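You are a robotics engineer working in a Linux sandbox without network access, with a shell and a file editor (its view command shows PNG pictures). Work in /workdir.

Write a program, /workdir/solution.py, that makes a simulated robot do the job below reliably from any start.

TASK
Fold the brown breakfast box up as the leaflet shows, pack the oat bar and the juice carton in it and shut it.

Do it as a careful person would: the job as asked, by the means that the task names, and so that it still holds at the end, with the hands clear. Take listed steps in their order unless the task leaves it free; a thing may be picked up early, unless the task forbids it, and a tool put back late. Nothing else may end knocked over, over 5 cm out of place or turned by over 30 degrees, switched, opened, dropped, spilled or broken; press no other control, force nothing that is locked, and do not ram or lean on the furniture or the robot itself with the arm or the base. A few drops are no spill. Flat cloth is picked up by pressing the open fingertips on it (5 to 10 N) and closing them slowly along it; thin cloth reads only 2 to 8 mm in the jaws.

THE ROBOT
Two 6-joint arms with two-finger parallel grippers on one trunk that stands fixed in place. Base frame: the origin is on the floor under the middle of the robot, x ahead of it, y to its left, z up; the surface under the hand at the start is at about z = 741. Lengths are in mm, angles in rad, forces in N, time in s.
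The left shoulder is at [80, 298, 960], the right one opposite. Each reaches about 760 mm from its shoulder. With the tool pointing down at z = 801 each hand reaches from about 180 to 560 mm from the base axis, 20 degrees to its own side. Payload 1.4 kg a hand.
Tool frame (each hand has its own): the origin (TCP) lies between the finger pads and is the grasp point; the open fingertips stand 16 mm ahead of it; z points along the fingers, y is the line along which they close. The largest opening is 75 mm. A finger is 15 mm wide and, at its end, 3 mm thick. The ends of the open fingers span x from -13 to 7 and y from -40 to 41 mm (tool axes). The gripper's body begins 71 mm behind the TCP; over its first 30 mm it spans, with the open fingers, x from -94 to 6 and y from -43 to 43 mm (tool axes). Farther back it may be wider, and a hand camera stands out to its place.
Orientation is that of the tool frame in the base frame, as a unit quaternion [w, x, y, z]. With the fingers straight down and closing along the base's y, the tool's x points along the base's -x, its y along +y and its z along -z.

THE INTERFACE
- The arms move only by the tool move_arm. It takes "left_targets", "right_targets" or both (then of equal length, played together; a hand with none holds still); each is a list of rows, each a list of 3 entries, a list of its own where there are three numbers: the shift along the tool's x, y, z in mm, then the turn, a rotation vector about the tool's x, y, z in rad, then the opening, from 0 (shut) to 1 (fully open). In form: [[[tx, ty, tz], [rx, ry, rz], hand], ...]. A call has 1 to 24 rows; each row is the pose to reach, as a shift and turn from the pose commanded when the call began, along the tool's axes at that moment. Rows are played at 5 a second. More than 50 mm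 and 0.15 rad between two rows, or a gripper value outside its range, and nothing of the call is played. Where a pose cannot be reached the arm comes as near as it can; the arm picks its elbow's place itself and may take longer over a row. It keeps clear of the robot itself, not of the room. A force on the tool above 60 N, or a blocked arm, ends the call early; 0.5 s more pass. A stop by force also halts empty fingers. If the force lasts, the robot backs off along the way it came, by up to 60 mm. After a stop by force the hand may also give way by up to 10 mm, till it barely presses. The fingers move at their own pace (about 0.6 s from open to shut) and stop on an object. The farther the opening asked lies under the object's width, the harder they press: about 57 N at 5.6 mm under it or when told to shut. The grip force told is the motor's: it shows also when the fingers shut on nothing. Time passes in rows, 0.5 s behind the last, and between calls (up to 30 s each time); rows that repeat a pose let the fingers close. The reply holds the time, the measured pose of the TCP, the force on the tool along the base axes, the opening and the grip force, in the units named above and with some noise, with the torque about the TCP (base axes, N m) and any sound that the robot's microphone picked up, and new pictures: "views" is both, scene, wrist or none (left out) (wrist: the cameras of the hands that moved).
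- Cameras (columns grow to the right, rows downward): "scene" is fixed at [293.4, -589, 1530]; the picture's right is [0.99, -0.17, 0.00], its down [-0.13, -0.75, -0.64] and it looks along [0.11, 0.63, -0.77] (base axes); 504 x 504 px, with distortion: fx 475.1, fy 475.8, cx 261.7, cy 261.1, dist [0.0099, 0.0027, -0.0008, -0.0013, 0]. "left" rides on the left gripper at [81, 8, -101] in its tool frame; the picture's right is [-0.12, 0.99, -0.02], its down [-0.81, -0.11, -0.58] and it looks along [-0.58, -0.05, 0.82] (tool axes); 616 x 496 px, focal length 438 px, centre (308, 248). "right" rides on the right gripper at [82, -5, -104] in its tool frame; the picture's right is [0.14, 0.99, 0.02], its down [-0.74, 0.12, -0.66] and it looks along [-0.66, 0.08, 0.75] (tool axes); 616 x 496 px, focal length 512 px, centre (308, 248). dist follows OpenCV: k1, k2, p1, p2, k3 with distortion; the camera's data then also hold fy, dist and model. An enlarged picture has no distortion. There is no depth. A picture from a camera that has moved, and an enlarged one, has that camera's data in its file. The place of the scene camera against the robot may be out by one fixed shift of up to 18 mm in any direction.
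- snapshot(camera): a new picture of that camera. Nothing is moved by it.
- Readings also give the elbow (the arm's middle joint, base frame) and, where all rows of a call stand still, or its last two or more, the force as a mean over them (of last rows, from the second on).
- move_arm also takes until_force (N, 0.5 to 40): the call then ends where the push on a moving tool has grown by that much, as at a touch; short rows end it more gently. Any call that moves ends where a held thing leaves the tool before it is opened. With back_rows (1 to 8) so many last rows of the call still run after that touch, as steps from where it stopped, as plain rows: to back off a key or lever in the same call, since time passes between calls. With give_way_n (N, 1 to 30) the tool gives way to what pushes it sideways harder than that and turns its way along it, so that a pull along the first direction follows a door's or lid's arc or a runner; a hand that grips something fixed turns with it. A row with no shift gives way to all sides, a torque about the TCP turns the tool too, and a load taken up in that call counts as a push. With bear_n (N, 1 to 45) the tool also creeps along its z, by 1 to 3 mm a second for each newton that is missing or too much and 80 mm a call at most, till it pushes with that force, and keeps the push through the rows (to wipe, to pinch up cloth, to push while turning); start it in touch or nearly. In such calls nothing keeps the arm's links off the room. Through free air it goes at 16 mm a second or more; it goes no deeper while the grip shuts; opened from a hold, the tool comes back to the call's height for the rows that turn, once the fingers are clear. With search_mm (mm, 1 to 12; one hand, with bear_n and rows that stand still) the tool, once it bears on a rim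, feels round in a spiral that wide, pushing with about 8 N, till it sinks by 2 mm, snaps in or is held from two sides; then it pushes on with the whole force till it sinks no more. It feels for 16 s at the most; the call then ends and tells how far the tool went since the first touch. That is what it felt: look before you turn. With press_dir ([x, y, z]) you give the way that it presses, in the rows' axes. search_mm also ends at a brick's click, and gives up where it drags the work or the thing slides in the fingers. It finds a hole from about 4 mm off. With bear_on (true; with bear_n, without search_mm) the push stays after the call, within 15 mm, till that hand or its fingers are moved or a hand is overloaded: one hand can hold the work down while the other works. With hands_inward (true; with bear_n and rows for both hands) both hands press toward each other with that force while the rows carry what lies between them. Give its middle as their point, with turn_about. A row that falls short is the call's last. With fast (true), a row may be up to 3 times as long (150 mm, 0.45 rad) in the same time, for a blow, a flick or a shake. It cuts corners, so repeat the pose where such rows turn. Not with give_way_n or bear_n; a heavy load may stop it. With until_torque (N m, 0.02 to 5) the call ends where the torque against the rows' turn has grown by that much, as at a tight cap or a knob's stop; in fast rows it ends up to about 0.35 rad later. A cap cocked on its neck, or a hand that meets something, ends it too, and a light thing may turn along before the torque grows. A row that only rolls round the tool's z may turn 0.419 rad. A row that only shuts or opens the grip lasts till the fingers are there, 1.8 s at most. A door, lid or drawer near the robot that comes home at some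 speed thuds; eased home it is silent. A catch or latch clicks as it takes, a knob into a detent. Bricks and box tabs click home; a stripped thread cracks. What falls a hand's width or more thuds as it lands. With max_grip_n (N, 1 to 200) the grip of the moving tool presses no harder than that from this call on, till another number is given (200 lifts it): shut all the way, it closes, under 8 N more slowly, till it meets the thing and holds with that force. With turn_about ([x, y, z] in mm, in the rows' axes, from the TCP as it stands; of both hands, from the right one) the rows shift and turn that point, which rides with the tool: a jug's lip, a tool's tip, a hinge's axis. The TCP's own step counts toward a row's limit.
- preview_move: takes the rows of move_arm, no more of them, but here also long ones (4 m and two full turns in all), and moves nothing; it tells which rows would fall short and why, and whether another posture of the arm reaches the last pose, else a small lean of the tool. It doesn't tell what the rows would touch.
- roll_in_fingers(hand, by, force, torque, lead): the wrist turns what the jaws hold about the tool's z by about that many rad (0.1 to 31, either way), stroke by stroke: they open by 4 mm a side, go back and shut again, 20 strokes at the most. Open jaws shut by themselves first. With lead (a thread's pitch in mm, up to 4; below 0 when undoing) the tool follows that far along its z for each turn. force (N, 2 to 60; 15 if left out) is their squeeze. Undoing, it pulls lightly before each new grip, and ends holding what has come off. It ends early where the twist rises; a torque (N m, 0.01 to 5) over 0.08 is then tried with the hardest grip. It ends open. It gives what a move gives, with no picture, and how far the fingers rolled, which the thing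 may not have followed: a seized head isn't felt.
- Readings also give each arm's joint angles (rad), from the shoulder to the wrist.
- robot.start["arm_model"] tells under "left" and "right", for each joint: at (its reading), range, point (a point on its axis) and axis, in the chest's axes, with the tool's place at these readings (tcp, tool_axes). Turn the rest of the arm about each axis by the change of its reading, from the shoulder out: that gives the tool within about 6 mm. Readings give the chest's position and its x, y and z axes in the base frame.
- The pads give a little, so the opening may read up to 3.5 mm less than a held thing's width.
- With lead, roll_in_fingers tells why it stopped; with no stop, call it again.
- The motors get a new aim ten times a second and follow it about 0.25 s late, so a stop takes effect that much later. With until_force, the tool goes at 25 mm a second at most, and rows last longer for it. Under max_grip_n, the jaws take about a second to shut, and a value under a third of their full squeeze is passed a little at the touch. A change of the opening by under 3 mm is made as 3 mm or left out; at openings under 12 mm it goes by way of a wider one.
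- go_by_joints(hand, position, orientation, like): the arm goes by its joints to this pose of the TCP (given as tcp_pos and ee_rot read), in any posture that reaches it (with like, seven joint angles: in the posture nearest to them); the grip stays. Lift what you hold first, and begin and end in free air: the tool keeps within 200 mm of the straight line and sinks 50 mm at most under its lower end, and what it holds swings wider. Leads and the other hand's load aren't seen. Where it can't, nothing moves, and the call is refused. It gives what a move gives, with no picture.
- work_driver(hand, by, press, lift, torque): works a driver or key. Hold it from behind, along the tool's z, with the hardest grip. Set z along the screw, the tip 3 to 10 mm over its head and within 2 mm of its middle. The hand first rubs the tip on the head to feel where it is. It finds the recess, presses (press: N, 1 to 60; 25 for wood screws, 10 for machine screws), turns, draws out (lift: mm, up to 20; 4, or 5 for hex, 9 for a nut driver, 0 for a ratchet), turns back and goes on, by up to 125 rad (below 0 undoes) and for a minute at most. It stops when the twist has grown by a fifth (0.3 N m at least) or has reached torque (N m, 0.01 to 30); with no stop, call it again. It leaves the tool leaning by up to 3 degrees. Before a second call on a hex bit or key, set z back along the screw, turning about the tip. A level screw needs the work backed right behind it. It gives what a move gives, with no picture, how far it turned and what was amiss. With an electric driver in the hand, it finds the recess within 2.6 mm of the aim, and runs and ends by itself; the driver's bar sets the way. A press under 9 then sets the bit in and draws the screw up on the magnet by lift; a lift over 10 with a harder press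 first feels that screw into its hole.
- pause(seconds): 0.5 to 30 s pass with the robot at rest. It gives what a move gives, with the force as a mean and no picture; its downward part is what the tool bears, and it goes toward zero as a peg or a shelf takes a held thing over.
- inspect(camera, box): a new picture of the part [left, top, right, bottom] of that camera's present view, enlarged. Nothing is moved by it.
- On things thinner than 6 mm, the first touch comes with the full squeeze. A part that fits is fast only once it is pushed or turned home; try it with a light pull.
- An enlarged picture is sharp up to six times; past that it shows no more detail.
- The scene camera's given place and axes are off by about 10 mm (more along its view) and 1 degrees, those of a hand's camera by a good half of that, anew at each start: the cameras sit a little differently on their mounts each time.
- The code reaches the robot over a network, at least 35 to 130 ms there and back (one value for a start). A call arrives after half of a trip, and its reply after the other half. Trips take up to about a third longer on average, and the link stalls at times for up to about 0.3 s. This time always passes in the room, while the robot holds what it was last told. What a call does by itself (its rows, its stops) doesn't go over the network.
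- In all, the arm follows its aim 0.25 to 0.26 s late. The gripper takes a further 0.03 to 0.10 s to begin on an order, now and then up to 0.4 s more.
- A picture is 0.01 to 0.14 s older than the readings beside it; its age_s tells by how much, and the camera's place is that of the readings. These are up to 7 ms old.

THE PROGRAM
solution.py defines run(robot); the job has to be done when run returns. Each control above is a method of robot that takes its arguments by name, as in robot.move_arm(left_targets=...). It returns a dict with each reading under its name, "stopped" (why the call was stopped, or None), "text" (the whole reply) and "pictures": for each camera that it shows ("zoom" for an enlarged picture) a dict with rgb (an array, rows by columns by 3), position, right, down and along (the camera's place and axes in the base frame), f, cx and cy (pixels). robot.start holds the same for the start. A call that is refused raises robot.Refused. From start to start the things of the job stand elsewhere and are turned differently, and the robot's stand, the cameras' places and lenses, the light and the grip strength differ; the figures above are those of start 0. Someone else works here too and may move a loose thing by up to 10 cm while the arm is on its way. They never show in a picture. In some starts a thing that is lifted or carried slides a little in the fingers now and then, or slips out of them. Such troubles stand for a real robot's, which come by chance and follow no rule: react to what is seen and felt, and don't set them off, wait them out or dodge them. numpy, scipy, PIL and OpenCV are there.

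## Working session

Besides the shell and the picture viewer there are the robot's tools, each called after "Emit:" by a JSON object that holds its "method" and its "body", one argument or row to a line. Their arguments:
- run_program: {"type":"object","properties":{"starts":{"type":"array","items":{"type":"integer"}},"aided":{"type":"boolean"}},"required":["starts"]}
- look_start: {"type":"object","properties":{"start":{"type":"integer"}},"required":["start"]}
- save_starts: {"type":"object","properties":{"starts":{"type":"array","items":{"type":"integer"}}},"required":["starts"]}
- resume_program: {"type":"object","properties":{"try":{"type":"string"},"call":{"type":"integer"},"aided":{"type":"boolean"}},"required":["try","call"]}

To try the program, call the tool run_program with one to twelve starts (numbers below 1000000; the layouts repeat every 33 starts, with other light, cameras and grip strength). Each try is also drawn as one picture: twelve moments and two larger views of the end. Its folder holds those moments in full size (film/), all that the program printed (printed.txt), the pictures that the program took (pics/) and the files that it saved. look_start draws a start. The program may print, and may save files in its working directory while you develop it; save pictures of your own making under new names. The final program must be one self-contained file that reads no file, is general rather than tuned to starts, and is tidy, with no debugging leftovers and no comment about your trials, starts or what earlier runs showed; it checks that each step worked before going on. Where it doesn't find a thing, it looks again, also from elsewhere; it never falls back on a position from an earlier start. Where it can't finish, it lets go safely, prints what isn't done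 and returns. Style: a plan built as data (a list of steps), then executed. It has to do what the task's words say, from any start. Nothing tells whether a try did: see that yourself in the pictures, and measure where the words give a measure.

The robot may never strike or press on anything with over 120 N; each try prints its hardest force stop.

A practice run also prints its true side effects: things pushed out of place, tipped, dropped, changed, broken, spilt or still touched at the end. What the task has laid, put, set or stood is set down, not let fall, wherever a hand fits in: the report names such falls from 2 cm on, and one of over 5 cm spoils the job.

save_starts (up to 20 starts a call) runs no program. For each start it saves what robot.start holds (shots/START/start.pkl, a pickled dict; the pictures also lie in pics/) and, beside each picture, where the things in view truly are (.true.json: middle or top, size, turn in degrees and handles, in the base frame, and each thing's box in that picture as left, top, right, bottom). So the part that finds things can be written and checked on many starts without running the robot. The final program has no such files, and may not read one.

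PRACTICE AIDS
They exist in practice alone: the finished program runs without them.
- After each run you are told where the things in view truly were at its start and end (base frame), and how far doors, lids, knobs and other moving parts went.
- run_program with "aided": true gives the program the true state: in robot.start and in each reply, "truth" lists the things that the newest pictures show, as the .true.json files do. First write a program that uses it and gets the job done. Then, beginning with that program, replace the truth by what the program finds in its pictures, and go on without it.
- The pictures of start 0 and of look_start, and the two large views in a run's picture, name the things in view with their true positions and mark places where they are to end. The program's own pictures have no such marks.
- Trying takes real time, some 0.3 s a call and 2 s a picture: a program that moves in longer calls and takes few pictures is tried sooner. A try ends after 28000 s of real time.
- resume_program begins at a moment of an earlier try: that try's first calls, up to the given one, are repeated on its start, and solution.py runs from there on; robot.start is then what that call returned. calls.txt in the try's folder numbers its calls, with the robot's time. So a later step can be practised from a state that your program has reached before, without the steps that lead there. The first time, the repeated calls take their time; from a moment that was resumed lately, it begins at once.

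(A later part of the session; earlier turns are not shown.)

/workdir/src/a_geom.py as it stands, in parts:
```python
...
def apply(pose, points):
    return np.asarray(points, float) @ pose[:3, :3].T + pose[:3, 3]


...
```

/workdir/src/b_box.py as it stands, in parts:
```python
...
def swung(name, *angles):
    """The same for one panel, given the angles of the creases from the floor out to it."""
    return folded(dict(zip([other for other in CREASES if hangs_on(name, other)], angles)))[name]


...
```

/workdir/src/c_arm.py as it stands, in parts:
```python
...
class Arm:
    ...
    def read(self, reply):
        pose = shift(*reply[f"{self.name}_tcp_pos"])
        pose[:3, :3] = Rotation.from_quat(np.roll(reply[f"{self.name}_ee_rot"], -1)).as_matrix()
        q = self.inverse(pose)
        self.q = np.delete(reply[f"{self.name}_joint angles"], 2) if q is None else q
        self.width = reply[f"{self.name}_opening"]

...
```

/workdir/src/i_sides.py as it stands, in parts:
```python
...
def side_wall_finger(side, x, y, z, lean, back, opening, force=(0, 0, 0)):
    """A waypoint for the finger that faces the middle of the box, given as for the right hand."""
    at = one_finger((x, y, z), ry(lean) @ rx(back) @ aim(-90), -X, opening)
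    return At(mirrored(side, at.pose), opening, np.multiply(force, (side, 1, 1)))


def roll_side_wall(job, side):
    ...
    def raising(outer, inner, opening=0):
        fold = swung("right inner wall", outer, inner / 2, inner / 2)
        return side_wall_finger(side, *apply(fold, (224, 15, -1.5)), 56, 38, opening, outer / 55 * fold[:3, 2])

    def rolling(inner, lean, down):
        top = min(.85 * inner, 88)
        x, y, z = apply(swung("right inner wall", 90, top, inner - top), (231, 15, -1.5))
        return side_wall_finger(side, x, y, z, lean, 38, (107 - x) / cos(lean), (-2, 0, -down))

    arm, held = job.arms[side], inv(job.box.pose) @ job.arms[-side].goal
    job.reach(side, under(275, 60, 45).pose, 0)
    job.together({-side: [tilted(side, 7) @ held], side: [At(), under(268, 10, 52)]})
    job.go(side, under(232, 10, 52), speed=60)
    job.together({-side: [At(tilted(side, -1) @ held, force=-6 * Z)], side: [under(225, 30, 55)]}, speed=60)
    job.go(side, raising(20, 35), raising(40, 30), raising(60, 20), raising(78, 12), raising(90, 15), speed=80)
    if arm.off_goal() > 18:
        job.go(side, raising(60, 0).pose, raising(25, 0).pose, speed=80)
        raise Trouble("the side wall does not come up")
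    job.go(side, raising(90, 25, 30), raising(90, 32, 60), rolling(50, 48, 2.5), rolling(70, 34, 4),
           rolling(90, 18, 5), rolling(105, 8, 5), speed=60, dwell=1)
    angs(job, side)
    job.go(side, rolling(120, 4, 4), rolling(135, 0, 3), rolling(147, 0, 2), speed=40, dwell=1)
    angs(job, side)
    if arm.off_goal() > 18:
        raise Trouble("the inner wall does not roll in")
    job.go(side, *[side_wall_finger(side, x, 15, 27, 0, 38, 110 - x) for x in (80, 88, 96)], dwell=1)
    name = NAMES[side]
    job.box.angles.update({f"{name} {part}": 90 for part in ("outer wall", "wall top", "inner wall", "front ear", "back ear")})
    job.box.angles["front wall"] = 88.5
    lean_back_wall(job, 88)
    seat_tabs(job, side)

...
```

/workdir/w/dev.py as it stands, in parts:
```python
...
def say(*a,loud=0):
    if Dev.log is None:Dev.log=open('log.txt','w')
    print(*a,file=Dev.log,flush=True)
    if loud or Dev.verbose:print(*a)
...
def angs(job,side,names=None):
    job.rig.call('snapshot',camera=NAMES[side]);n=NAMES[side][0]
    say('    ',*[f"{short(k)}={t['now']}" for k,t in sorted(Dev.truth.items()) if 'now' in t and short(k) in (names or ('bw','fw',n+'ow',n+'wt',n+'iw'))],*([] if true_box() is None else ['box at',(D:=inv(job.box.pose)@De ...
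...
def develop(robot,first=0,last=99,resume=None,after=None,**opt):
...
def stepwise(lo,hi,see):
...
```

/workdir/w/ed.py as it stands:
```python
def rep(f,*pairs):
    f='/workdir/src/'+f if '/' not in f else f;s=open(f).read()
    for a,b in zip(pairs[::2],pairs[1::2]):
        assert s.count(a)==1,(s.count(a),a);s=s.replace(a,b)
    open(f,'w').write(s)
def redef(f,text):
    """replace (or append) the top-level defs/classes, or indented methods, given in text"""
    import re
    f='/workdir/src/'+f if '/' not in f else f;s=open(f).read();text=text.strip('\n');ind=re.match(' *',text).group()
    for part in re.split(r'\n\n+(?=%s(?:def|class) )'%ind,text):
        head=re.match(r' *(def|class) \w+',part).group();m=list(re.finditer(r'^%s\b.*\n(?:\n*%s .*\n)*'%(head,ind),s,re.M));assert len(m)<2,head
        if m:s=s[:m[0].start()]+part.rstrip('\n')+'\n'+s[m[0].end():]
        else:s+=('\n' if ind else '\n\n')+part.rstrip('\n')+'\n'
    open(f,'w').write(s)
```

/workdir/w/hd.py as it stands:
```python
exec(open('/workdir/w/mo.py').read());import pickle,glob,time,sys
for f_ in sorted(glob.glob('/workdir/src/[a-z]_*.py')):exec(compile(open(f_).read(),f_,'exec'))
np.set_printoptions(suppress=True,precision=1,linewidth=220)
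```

View /workdir/runs/095_start0/film.png

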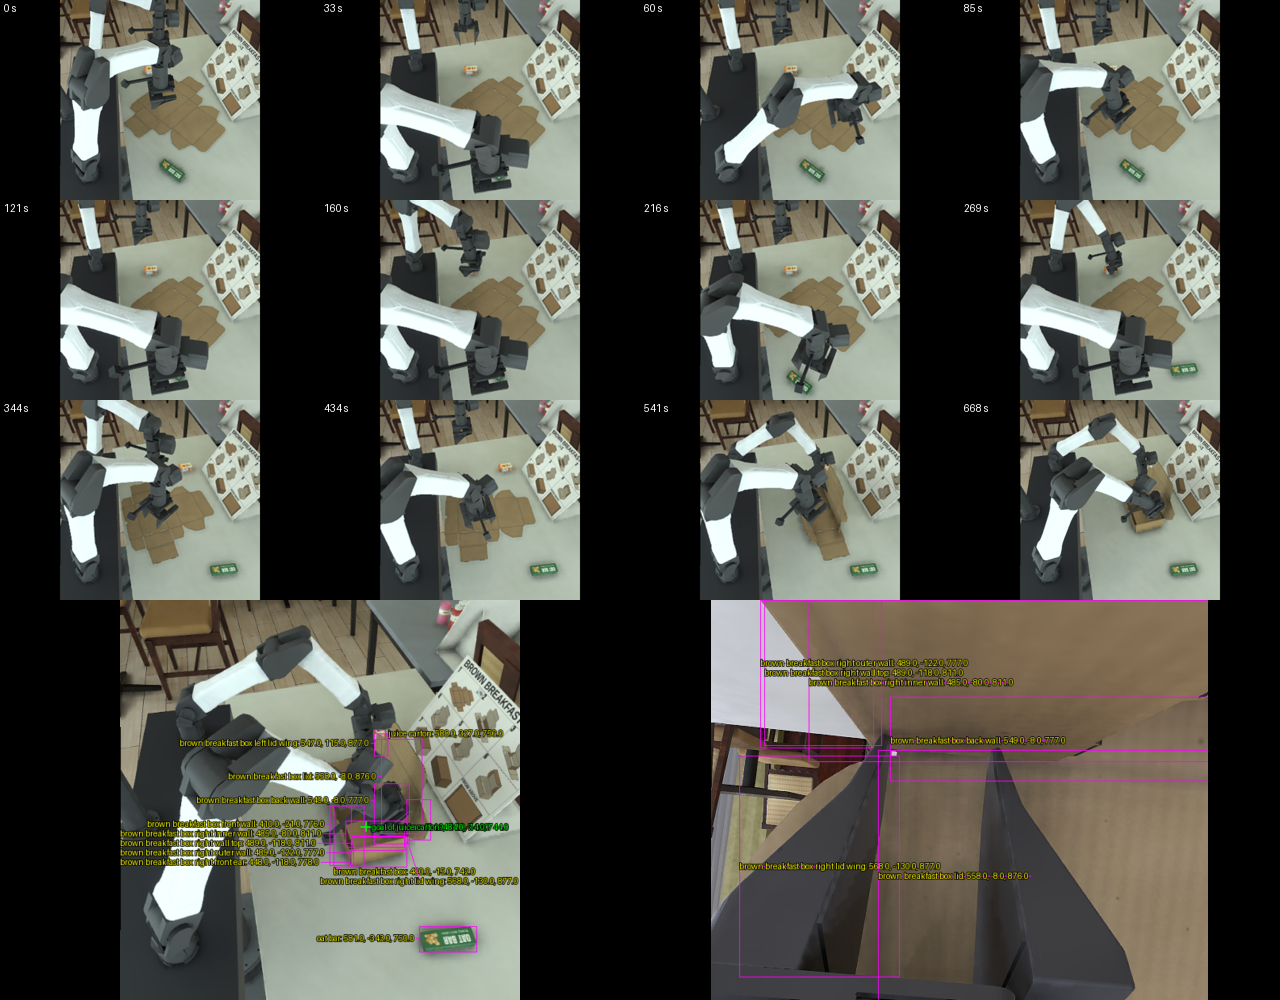

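```bash
cd /workdir && cat > solution.py <<'E'
exec(open('/workdir/w/dev.py').read())
TRIES=1
def see(job):
    a=job.arms[1];T=inv(job.box.pose)@a.tip();say('   tips',*[apply(T,(0,k*a.width/2,0))[[0,2]].round() for k in(1,-1)]);angs(job,1,('bw','fw','row','rwt','riw','rbe','rfe'))
def run(robot):develop(robot,first=11,last=12,resume=('087_start0',260),before=stepwise(3,4,see))
E
```

```text
(no output)
```

Emit:
{"method": "resume_program", "body": {
  "try": "087_start0",
  "call": 260,
  "aided": true
}}

```text
start 0: the program ran to its end; ended at 674 s after 25 calls; force stops 0; side effects: togo back is still touched; togo left back ear is still touched; togo right side is still touched; togo right roll is still touched; togo right inner is still touched; picture: runs/096_start0/film.png
truly, at the start (base frame, mm): brown breakfast box middle [417.0, 68.0, 742.0], turned -146.0 degrees; oat bar middle [366.0, -306.0, 750.0], turned 132.0 degrees; brown breakfast box inside top [420.0, 65.0, 744.0], turned -146.0 degrees; juice carton middle [366.0, 344.0, 756.0], turned 84.0 degrees; brown breakfast box right back ear middle [361.0, -90.0, 742.0], turned to 0.0 degrees (shut 90.0, open 0.0); brown breakfast box right outer wall middle [299.0, -11.0, 742.0], turned to 0.0 degrees (shut 90.0, open 0.0); brown breakfast box right wall top middle [267.0, -32.0, 742.0], turned to 0.0 degrees (shut 90.0, open 0.0); brown breakfast box right inner wall middle [236.0, -53.0, 742.0], turned to 0.0 degrees (shut 90.0, open 0.0); brown breakfast box front wall middle [361.0, 152.0, 742.0], turned to 0.0 degrees (shut 90.0, open 0.0); brown breakfast box left front ear middle [474.0, 226.0, 742.0], turned to -0.0 degrees (shut 90.0, open 0.0); brown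 breakfast box right lid wing middle [427.0, -168.0, 742.0], turned to 0.0 degrees (shut 90.0, open 0.0); brown breakfast box back wall middle [474.0, -16.0, 742.0], turned to -0.0 degrees (shut 90.0, open 0.0); brown breakfast box right front ear middle [250.0, 76.0, 742.0], turned to -0.0 degrees (shut 90.0, open 0.0); brown breakfast box left outer wall middle [536.0, 148.0, 742.0], turned to 0.0 degrees (shut 90.0, open 0.0); brown breakfast box lid middle [529.0, -99.0, 742.0], turned to 0.0 degrees (shut 90.0, open 0.0); brown breakfast box left wall top middle [568.0, 169.0, 742.0], turned to 0.0 degrees (shut 90.0, open 0.0)
truly, at the end (base frame, mm): brown breakfast box middle [487.0, -13.0, 742.0], turned -84.0 degrees; oat bar middle [581.0, -343.0, 750.0], turned 176.0 degrees; brown breakfast box inside top [491.0, -13.0, 744.0], turned -84.0 degrees; juice carton middle [588.0, 327.0, 756.0], turned 93.0 degrees; brown breakfast box right wall top middle [498.0, -116.0, 812.0], turned to 77.7 degrees (shut 90.0, open 0.0); brown breakfast box right inner wall middle [494.0, -79.0, 808.0], turned to 18.9 degrees (shut 90.0, open 0.0); brown breakfast box left back ear middle [542.0, 129.0, 775.0], turned to -1.6 degrees (shut 90.0, open 0.0); brown breakfast box right outer wall middle [499.0, -120.0, 777.0], turned to 91.3 degrees (shut 90.0, open 0.0); brown breakfast box right front ear middle [457.0, -117.0, 779.0], turned to 99.7 degrees (shut 90.0, open 0.0); brown breakfast box left lid wing middle [550.0, 118.0, 877.0], turned to 0.0 degrees (shut 90.0, open 0.0); brown breakfast box right lid wing middle [578.0, -127.0, 877.0], turned to 0.0 degrees (shut 90.0, open 0.0); brown breakfast box left outer wall middle [471.0, 129.0, 743.0], turned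 to 0.6 degrees (shut 90.0, open 0.0); brown breakfast box back wall middle [556.0, -5.0, 777.0], turned to 85.4 degrees (shut 90.0, open 0.0); brown breakfast box lid middle [564.0, -5.0, 876.0], turned to -0.1 degrees (shut 90.0, open 0.0); brown breakfast box left wall top middle [467.0, 167.0, 743.0], turned to 1.2 degrees (shut 90.0, open 0.0); brown breakfast box front wall middle [417.0, -21.0, 776.0], turned to 82.9 degrees (shut 90.0, open 0.0)
truly, parts that move: brown breakfast box right back ear turns from 90 (shut) to 0 (open) degrees: 0 at the start, 0 to 106.8 on the way, 106.1 at the end; brown breakfast box right outer wall turns from 90 (shut) to 0 (open) degrees: 0 at the start, -0.2 to 91.5 on the way, 91.3 at the end; brown breakfast box right wall top turns from 90 (shut) to 0 (open) degrees: 0 at the start, 0 to 78.5 on the way, 77.7 at the end; brown breakfast box right inner wall turns from 90 (shut) to 0 (open) degrees: 0 at the start, 0 to 18.9 on the way, 18.9 at the end; brown breakfast box front wall turns from 90 (shut) to 0 (open) degrees: 0 at the start, 0 to 82.9 on the way, 82.9 at the end; brown breakfast box left front ear turns from 90 (shut) to 0 (open) degrees: -0 at the start, -9.8 to -0 on the way, -9.8 at the end; brown breakfast box right lid wing turns from 90 (shut) to 0 (open) degrees: 0 at the start, 0 to 0 on the way, 0 at the end; brown breakfast box back wall turns from 90 (shut) to 0 (open) degrees: -0 at the start, -0 to 86.3 on the way, 85.4 at the end
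Could not roll the right side wall over its ears (attempt 1): the inner wall does not roll in.
TROUBLE 285 could not roll the right side wall over its ears ['carry_out:45']
```

```bash
cd /workdir && w/lg
```

```text
096_start0
== 260: 11 roll the right side wall over its ears
262 l [-94 72 59] e[-1.9 2.2 5.8] f[0.6 0. -0.8] w2.4 | r [268 0 10] e[-0.6 -2.2 -3.9] f[0.1 -0. 0.4] w0.0
263 r [232 0 10] e[-1.2 -2.2 -0.6] f[0. 0.7 -0.1] w0.0
264 l [-86 72 57] e[-1.6 1.3 0.2] f[0.4 0.2 -6.4] w2.4 | r [225 0 30] e[2.1 -0.7 -3.3] f[-0.3 0.3 0.9] w0.0
265 r [100 15 117] e[-1.4 -1.3 -0.4] f[-1.3 0.1 -0.6] w0.0
266 r [101 15 102] e[-3. 2. 6.9] f[-0.8 -0.3 -1.5] w30.1
 tips [90. 122.] [106. 96.]
 bw=84.9 rbe=90.1 rfe=90.1 riw=13.4 row=90.4 rwt=14.9 box at [-0.1 -0.7 -3.4] -0.4
268 r [105 15 88] e[-4.4 0.8 8.3] f[-1.1 0.6 -2.6] w60.2
 tips [84. 121.] [116. 71.]
 bw=84.9 rbe=90.4 rfe=90.2 riw=13.9 row=90.4 rwt=20.2 box at [-0.1 -0.7 -3.4] -0.4
270 r [88 15 87] e[2.6 1.9 5.1] f[-4.3 2.1 -5.2] w54.9
 tips [73. 113.] [109. 72.]
 bw=84.8 rbe=106.1 rfe=100.3 riw=13.3 row=91.5 rwt=29.3 box at [-1.2 -0.1 -3.4] -0.1
272 r [83 15 77] e[0.6 4. 9.6] f[-3.9 2.1 -7.5] w58.4
 tips [60. 103.] [108. 70.]
 bw=84.8 rbe=106.8 rfe=100.2 riw=13.2 row=91.5 rwt=44.6 box at [-2.1 1. -3.3] 0.1
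274 r [81 15 67] e[-1.3 5.3 11.4] f[-3. 2.1 -8.8] w55.3
 tips [54. 87.] [106. 69.]
 bw=84.9 rbe=106.6 rfe=100.0 riw=13.0 row=91.4 rwt=61.1 box at [-2.9 2.3 -3.3] 0.5
276 r [81 15 58] e[-2.4 7.3 14.7] f[-2.8 2.4 -9.6] w52.5
 tips [53. 76.] [105. 69.]
 bw=84.9 rbe=106.2 rfe=99.7 riw=12.7 row=91.4 rwt=72.3 box at [-3. 3.5 -3.3] 0.8
 bw=84.9 riw=12.7 row=91.4 rwt=72.4 box at [-3. 3.5 -3.3] 0.8
279 r [83 15 48] e[-2.4 10.8 21.7] f[-3.4 4.6 -12. ] w47.9
 tips [57. 72.] [105. 68.]
 bw=84.9 rbe=106.1 rfe=99.6 riw=12.0 row=91.4 rwt=77.8 box at [-2.2 5.3 -3.4] 1.6
281 r [87 15 40] e[-3. 14.1 28.1] f[-3.2 5. -12.2] w41.3
 tips [63. 68.] [104. 68.]
 bw=85.0 rbe=106.1 rfe=99.7 riw=16.3 row=91.4 rwt=78.5 box at [-2.6 7.8 -3.3] 2.1
283 r [90 15 33] e[-2.1 20.6 34.3] f[-3.7 5.2 -12.7] w33.9
 tips [71. 67.] [105. 67.]
 bw=85.4 rbe=106.1 rfe=99.7 riw=18.9 row=91.3 rwt=77.6 box at [-3.1 12.6 -3.3] 2.9
 bw=85.4 riw=18.9 row=91.3 rwt=77.7 box at [-3.1 12.6 -3.3] 2.9
RETRY 285 the inner wall does not roll in ['roll_side_wall:71']
TROUBLE 285 could not roll the right side wall over its ears ['carry_out:45']
```

```bash
cd /workdir && sed -n '/^def roll_side/,/^def seat/p' bak/s3/i_sides.py; for s in 0 3 1; do RUN=087_start$s w/lg '11 roll' '12 take' | head -12; done; grep -o 'right [a-z ]* middle[^;]*' runs/087_start[03]/*.txt | head -20; ls runs/087_start0 | grep -v -E '^(o[0-9]|fit|state)'
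```

```text
def roll_side_wall(job, side):
    """Scoops a side wall up, rolls its inner part over the ears and draws it in between the fingers."""
    def under(x, z, lean):
        return side_wall_finger(side, x, 0, z, lean, 25, 0)

    def on_wall(outer, inner, lean, opening, push):
        fold = swung("right inner wall", outer, inner / 2, inner / 2)
        return side_wall_finger(side, *apply(fold, (224, 15, -1.5)), lean, 38, opening, push * fold[:3, 2])

    held = inv(job.box.pose) @ job.arms[-side].goal
    job.reach(side, under(275, 60, 45).pose, 0)
    job.together({-side: [tilted(side, 7) @ held], side: [At(), under(268, 10, 52)]})
    job.go(side, under(232, 10, 52), speed=60)
    job.together({-side: [At(tilted(side, -1) @ held, force=-6 * Z)], side: [under(225, 30, 55)]}, speed=60)
    job.go(side, *itertools.starmap(on_wall, [(20, 35, 58, 0, .5), (40, 30, 58, 0, 1), (60, 20, 55, 0, 1),
                                              (78, 12, 55, 0, 1), (90, 15, 55, 0, 1.5)]), speed=80)
    job.go(side, *itertools.starmap(on_wall, [(90, 25, 55, 30, 1.5), (90, 32, 55, 60, 1.5), (90, 50, 48, 60, 1.5),
                                              (90, 70, 34, 60, 2), (90, 90, 18, 60, 2), (90, 105, 8, 58, 2),
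                                              (90, 120, 4, 55, 2), (90, 135, 0, 52, 2)]),
           side_wall_finger(side, 72, 15, 26, 0, 38, 50, -2 * Z), speed=60)
    if apart(job.arms[side].tip(), job.arms[side].goal)[0] > 18:
        raise Trouble("the inner wall does not roll in")
    job.go(side, *[side_wall_finger(side, x, 15, 27, 0, 38, opening)
                   for x, opening in ((72, 42), (80, 32), (89, 22), (96, 14))], dwell=1)
    name = NAMES[side]
    job.box.angles.update({f"{name} {part}": 90 for part in ("outer wall", "wall top", "inner wall", "front ear", "back ear")})
    job.box.angles["front wall"] = 88.5
    seat_tabs(job, side)


def seat_tabs(job, side):
087_start0
== 260: 11 roll the right side wall over its ears
262 l [-94 72 59] e[-2.5 1.7 6.1] f[0.9 0.2 -1. ] w2.4 | r [268 0 10] e[-1.1 -7.3 -7.1] f[-0.1 0.8 0.7] w0.0
263 r [232 0 10] e[-0.8 -1.2 -0.6] f[0.1 0.2 -0.1] w0.0
264 l [-86 72 57] e[-1.4 1.4 0.4] f[-0.1 -0.6 -6.3] w2.4 | r [225 0 30] e[2.7 -0.6 -4.8] f[-0.5 0.3 0.8] w0.0
265 r [100 15 117] e[-0.8 -0.5 0.1] f[-1.6 0.3 -1. ] w0.0
266 r [97 15 26] e[-6. 25.5 41. ] f[-1.4 5.5 -14.1] w50.4
RETRY 266 the inner wall does not roll in ['roll_side_wall:66']
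TROUBLE 266 could not roll the right side wall over its ears ['carry_out:44']
087_start3
== 252: 11 roll the right side wall over its ears
254 l [-95 71 59] e[-1.3 0.8 3.3] f[0.7 0.5 0.2] w2.4 | r [268 0 10] e[-1.7 -5.9 -5.6] f[0.2 0.8 0.6] w0.0
255 r [232 0 10] e[-1.5 -0.8 0.7] f[0.4 0.7 0.4] w0.0
256 l [-87 71 56] e[-1.3 1.8 -0.7] f[0.4 -0.4 -6.4] w2.4 | r [225 0 30] e[1.6 1.3 -2.5] f[0.2 -0.2 1.2] w0.0
257 r [100 15 117] e[0.3 -0.5 -0.9] f[-1.9 0.5 -1. ] w0.0
258 r [97 15 26] e[-3.6 21.4 42.3] f[-2. 8.9 -17.7] w50.2
RETRY 258 the inner wall does not roll in ['roll_side_wall:66']
TROUBLE 258 could not roll the right side wall over its ears ['carry_out:44']
087_start1
== 265: 11 roll the right side wall over its ears
267 l [-94 70 58] e[-2.6 0.8 5. ] f[1.4 1.4 -0.5] w2.4 | r [268 0 10] e[-1.3 -8.2 -7.4] f[-0.1 1.3 0.8] w0.0
268 r [232 0 10] e[-1. -2.3 0.2] f[0.2 0.6 0.5] w0.0
269 l [-86 70 56] e[-2.2 1.6 -0.2] f[0.3 -0.7 -7. ] w2.4 | r [225 0 30] e[2.3 -1.6 -3.9] f[-0.1 -0.3 1.3] w0.0
270 r [100 15 117] e[0.6 -3.6 -3.6] f[-2.5 1.2 -0.9] w0.0
271 r [97 15 26] e[-7.1 -0.5 2.1] f[0.9 0.6 -2.8] w49.3
272 r [103 15 27] e[-0.6 2.7 2.9] f[0.3 -1.2 1.5] w15.4
273 l [-86 68 56] e[-3.7 0.6 -0.6] f[1.4 0.7 -3.6] w2.4
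274 r [105 24 21] e[-3.6 -4.9 -5.3] f[0.6 0.6 -8.7] w20.3
275 r [105 24 21] e[-1.5 -4.2 -4.2] f[0.7 -0.9 -12.4] w9.1
276 r [105 24 21] e[-2.6 -4.4 -4.2] f[0.7 -0.5 -13. ] w14.0
calls.txt
film
film.png
log.txt
m.png
pics
printed.txt
solution.py
```

```bash
cd /workdir && python - <<'E'
exec(open('w/ed.py').read())
rep('i_sides.py',"""    def rolling(inner, lean, down):
        top = min(.85 * inner, 88)
        x, y, z = apply(swung("right inner wall", 90, top, inner - top), (231, 15, -1.5))
        return side_wall_finger(side, x, y, z, lean, 38, (107 - x) / cos(lean), (-2, 0, -down))
""","""    def rolling(inner, down):
        \"\"\"One fingertip lies on the inner wall, the other half-way up the outer wall.\"\"\"
        top = min(.85 * inner, 88)
        x, y, z = apply(swung("right inner wall", 90, top, inner - top), (min(210 + inner / 4, 231), 15, -1.5))
        across, up = 109.5 - x, max(z - 42 + max(inner - 105, 0) / 4, 0)
        lean = np.degrees(np.arctan2(up, across))
        return side_wall_finger(side, x, y, z, lean, 38, np.hypot(across, up), (-1.2, 0, -down))
""","""    job.go(side, raising(90, 25, 30), raising(90, 32, 60), rolling(50, 48, 2.5), rolling(70, 34, 4),
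           rolling(90, 18, 5), rolling(105, 8, 5), speed=60, dwell=1)
    angs(job, side)
    job.go(side, rolling(120, 4, 4), rolling(135, 0, 3), rolling(147, 0, 2), speed=40, dwell=1)
    angs(job, side)
""","""    job.go(side, raising(90, 25, 35), raising(90, 35, 68), *map(rolling, (50, 70, 90, 105), (2, 2.5, 3, 3.5)), speed=60)
    job.go(side, *map(rolling, (120, 135, 147), (3.5, 3, 2)), speed=40, dwell=1)
""")
E
```

```text
(no output)
```

Emit:
{"method": "resume_program", "body": {
  "try": "087_start0",
  "call": 260,
  "aided": true
}}

```text
start 0: the program ran to its end; ended at 695 s after 35 calls; force stops 0; side effects: togo back is still touched; togo left back ear is still touched; picture: runs/097_start0/film.png
truly, at the start (base frame, mm): brown breakfast box middle [417.0, 68.0, 742.0], turned -146.0 degrees; oat bar middle [366.0, -306.0, 750.0], turned 132.0 degrees; brown breakfast box inside top [420.0, 65.0, 744.0], turned -146.0 degrees; juice carton middle [366.0, 344.0, 756.0], turned 84.0 degrees; brown breakfast box right back ear middle [361.0, -90.0, 742.0], turned to 0.0 degrees (shut 90.0, open 0.0); brown breakfast box right outer wall middle [299.0, -11.0, 742.0], turned to 0.0 degrees (shut 90.0, open 0.0); brown breakfast box right wall top middle [267.0, -32.0, 742.0], turned to 0.0 degrees (shut 90.0, open 0.0); brown breakfast box right inner wall middle [236.0, -53.0, 742.0], turned to 0.0 degrees (shut 90.0, open 0.0); brown breakfast box front wall middle [361.0, 152.0, 742.0], turned to 0.0 degrees (shut 90.0, open 0.0); brown breakfast box left front ear middle [474.0, 226.0, 742.0], turned to -0.0 degrees (shut 90.0, open 0.0); brown breakfast box right lid wing middle [427.0, -168.0, 742.0], turned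 to 0.0 degrees (shut 90.0, open 0.0); brown breakfast box back wall middle [474.0, -16.0, 742.0], turned to -0.0 degrees (shut 90.0, open 0.0); brown breakfast box right front ear middle [250.0, 76.0, 742.0], turned to -0.0 degrees (shut 90.0, open 0.0); brown breakfast box left outer wall middle [536.0, 148.0, 742.0], turned to 0.0 degrees (shut 90.0, open 0.0); brown breakfast box lid middle [529.0, -99.0, 742.0], turned to 0.0 degrees (shut 90.0, open 0.0); brown breakfast box left wall top middle [568.0, 169.0, 742.0], turned to 0.0 degrees (shut 90.0, open 0.0)
truly, at the end (base frame, mm): brown breakfast box middle [481.0, -17.0, 743.0], turned -85.0 degrees; oat bar middle [581.0, -343.0, 750.0], turned 176.0 degrees; brown breakfast box inside top [485.0, -17.0, 745.0], turned -85.0 degrees; juice carton middle [588.0, 327.0, 756.0], turned 93.0 degrees; brown breakfast box left back ear middle [537.0, 123.0, 776.0], turned to 0.1 degrees (shut 90.0, open 0.0); brown breakfast box left lid wing middle [542.0, 112.0, 878.0], turned to 0.0 degrees (shut 90.0, open 0.0); brown breakfast box left outer wall middle [469.0, 126.0, 743.0], turned to 0.6 degrees (shut 90.0, open 0.0); brown breakfast box back wall middle [548.0, -11.0, 778.0], turned to 87.6 degrees (shut 90.0, open 0.0); brown breakfast box right wall top middle [489.0, -122.0, 813.0], turned to 84.1 degrees (shut 90.0, open 0.0); brown breakfast box right lid wing middle [562.0, -133.0, 879.0], turned to 0.0 degrees (shut 90.0, open 0.0); brown breakfast box left wall top middle [466.0, 163.0, 743.0], turned to 1.2 degrees (shut 90.0, open 0.0); brown breakfast box lid middle [552.0, -11.0, 877.0], turned to -0.1 degrees (shut 90.0, open 0.0); brown breakfast box right front ear middle [452.0,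 -125.0, 778.0], turned to 89.6 degrees (shut 90.0, open 0.0); brown breakfast box right outer wall middle [489.0, -125.0, 778.0], turned to 89.6 degrees (shut 90.0, open 0.0); brown breakfast box right inner wall middle [489.0, -118.0, 779.0], turned to 95.2 degrees (shut 90.0, open 0.0); brown breakfast box left inner wall middle [463.0, 200.0, 745.0], turned to 1.3 degrees (shut 90.0, open 0.0)
truly, parts that move: brown breakfast box right back ear turns from 90 (shut) to 0 (open) degrees: 0 at the start, 0 to 100 on the way, 89.6 at the end; brown breakfast box right outer wall turns from 90 (shut) to 0 (open) degrees: 0 at the start, -0.2 to 91 on the way, 89.6 at the end; brown breakfast box right wall top turns from 90 (shut) to 0 (open) degrees: 0 at the start, 0 to 93.8 on the way, 84.1 at the end; brown breakfast box right inner wall turns from 90 (shut) to 0 (open) degrees: 0 at the start, 0 to 109.1 on the way, 95.2 at the end; brown breakfast box front wall turns from 90 (shut) to 0 (open) degrees: 0 at the start, 0 to 85.3 on the way, 85.3 at the end; brown breakfast box left front ear turns from 90 (shut) to 0 (open) degrees: -0 at the start, -9.8 to -0 on the way, -9.8 at the end; brown breakfast box right lid wing turns from 90 (shut) to 0 (open) degrees: 0 at the start, 0 to 0 on the way, 0 at the end; brown breakfast box back wall turns from 90 (shut) to 0 (open) degrees: -0 at the start, -0 to 87.6 on the way, 87.6 at the end
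done 120s
```

```bash
cd /workdir && w/lg '^265'
```

```text
097_start0
265 r [100 15 117] e[-1.4 -1.3 -0.4] f[-1.3 0.1 -0.6] w0.0
266 r [102 15 100] e[-4.1 1.6 8.3] f[-0.8 -0.1 -1.9] w35.0
 tips [89. 123.] [108. 94.]
 bw=84.9 rbe=90.1 rfe=90.1 riw=13.9 row=90.4 rwt=15.8 box at [-0.1 -0.7 -3.4] -0.4
268 r [105 15 83] e[-4.1 -0.8 7.3] f[-1.4 0.9 -2.7] w68.2
 tips [82. 119.] [119. 62.]
 bw=84.9 rbe=90.3 rfe=90.2 riw=14.2 row=90.4 rwt=22.1 box at [-0.2 -1.2 -3.4] -0.6
270 r [93 15 72] e[3. 1.4 0.1] f[-2.3 0.6 -1.9] w68.2
 tips [79. 102.] [113. 43.]
 bw=84.8 rbe=100.0 rfe=96.4 riw=13.4 row=91.0 rwt=32.9 box at [-1.1 -0.6 -3.4] -0.4
272 r [86 15 67] e[2.8 1.1 -1.4] f[-2.6 0.8 -4. ] w68.2
 tips [66. 90.] [112. 41.]
 bw=84.8 rbe=100.0 rfe=96.4 riw=12.9 row=91.0 rwt=55.3 box at [-1.1 -0.6 -3.4] -0.4
274 r [82 15 59] e[1.3 0.3 -0.3] f[-1.8 0.6 -4.1] w64.4
 tips [56. 75.] [111. 42.]
 bw=84.8 rbe=96.8 rfe=94.8 riw=12.9 row=90.8 rwt=74.9 box at [-1.1 -0.6 -3.4] -0.4
276 r [83 15 52] e[0.2 -0.9 -0.8] f[-1.7 1.3 -5.5] w57.4
 tips [56. 61.] [110. 41.]
 bw=84.7 fw=84.6 rbe=95.4 rfe=95.3 riw=13.5 row=90.7 rwt=89.1 box at [-1.5 -1.1 -3.4] -0.5
278 r [84 15 44] e[0.2 -0.4 0.8] f[-1.2 0.2 -3.6] w51.4
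 tips [60. 51.] [110. 39.]
 bw=84.9 fw=84.9 rbe=94.3 rfe=94.4 riw=25.0 row=90.6 rwt=90.7 box at [-1.5 -1.1 -3.4] -0.5
280 r [88 15 37] e[0.3 0.7 2.8] f[-1.3 0.4 -3.4] w41.6
 tips [68. 42.] [109. 37.]
 bw=85.1 fw=85.2 rbe=93.4 rfe=93.1 riw=37.8 row=90.4 rwt=91.7 box at [-1.5 -1.1 -3.4] -0.5
282 r [92 15 32] e[-0.1 1.4 4.1] f[-1.5 1. -3.2] w35.0
 tips [74. 37.] [109. 36.]
 bw=85.3 fw=85.3 rbe=92.5 rfe=90.0 riw=47.5 row=90.3 rwt=93.8 box at [-1.2 -0.5 -3.4] -0.2
 !! 284 ['stopped in row 4 (right hand): the held thing left the tool']
285 r [103 15 27] e[-0.7 5.7 9.2] f[-0.1 -0. -1.3] w12.9
286 l [-86 69 57] e[-5.9 3.4 2.1] f[1.6 -0.5 -3.5] w2.4
287 r [105 24 21] e[-2.5 -0.4 -2.5] f[0.5 -1.1 -7.1] w19.9
288 r [105 24 21] e[-2.3 0. -0.9] f[0.6 -1.9 -11.7] w8.8
 !! 289 ['heard: click, click']
289 r [105 24 21] e[-2.8 -1.6 -2.8] f[0.6 -1.3 -12.3] w13.6
290 r [105 24 110] e[-1.9 4.3 5. ] f[0.1 -0.3 -0.3] w23.8
 # 295 0.91/489 moved [0.8 5.3 -1. ] 1.1 ERR [0.5 -1.1 1.4] -0.2 fw=88 row=90(90)
== 295: end
done 120s
```

```bash
cd /workdir && cat > w/full.py <<'E'
exec(open('/workdir/w/dev.py').read())
TRIES=1
def run(robot):develop(robot)
E
cp w/full.py solution.py
```

```text
(no output)
```

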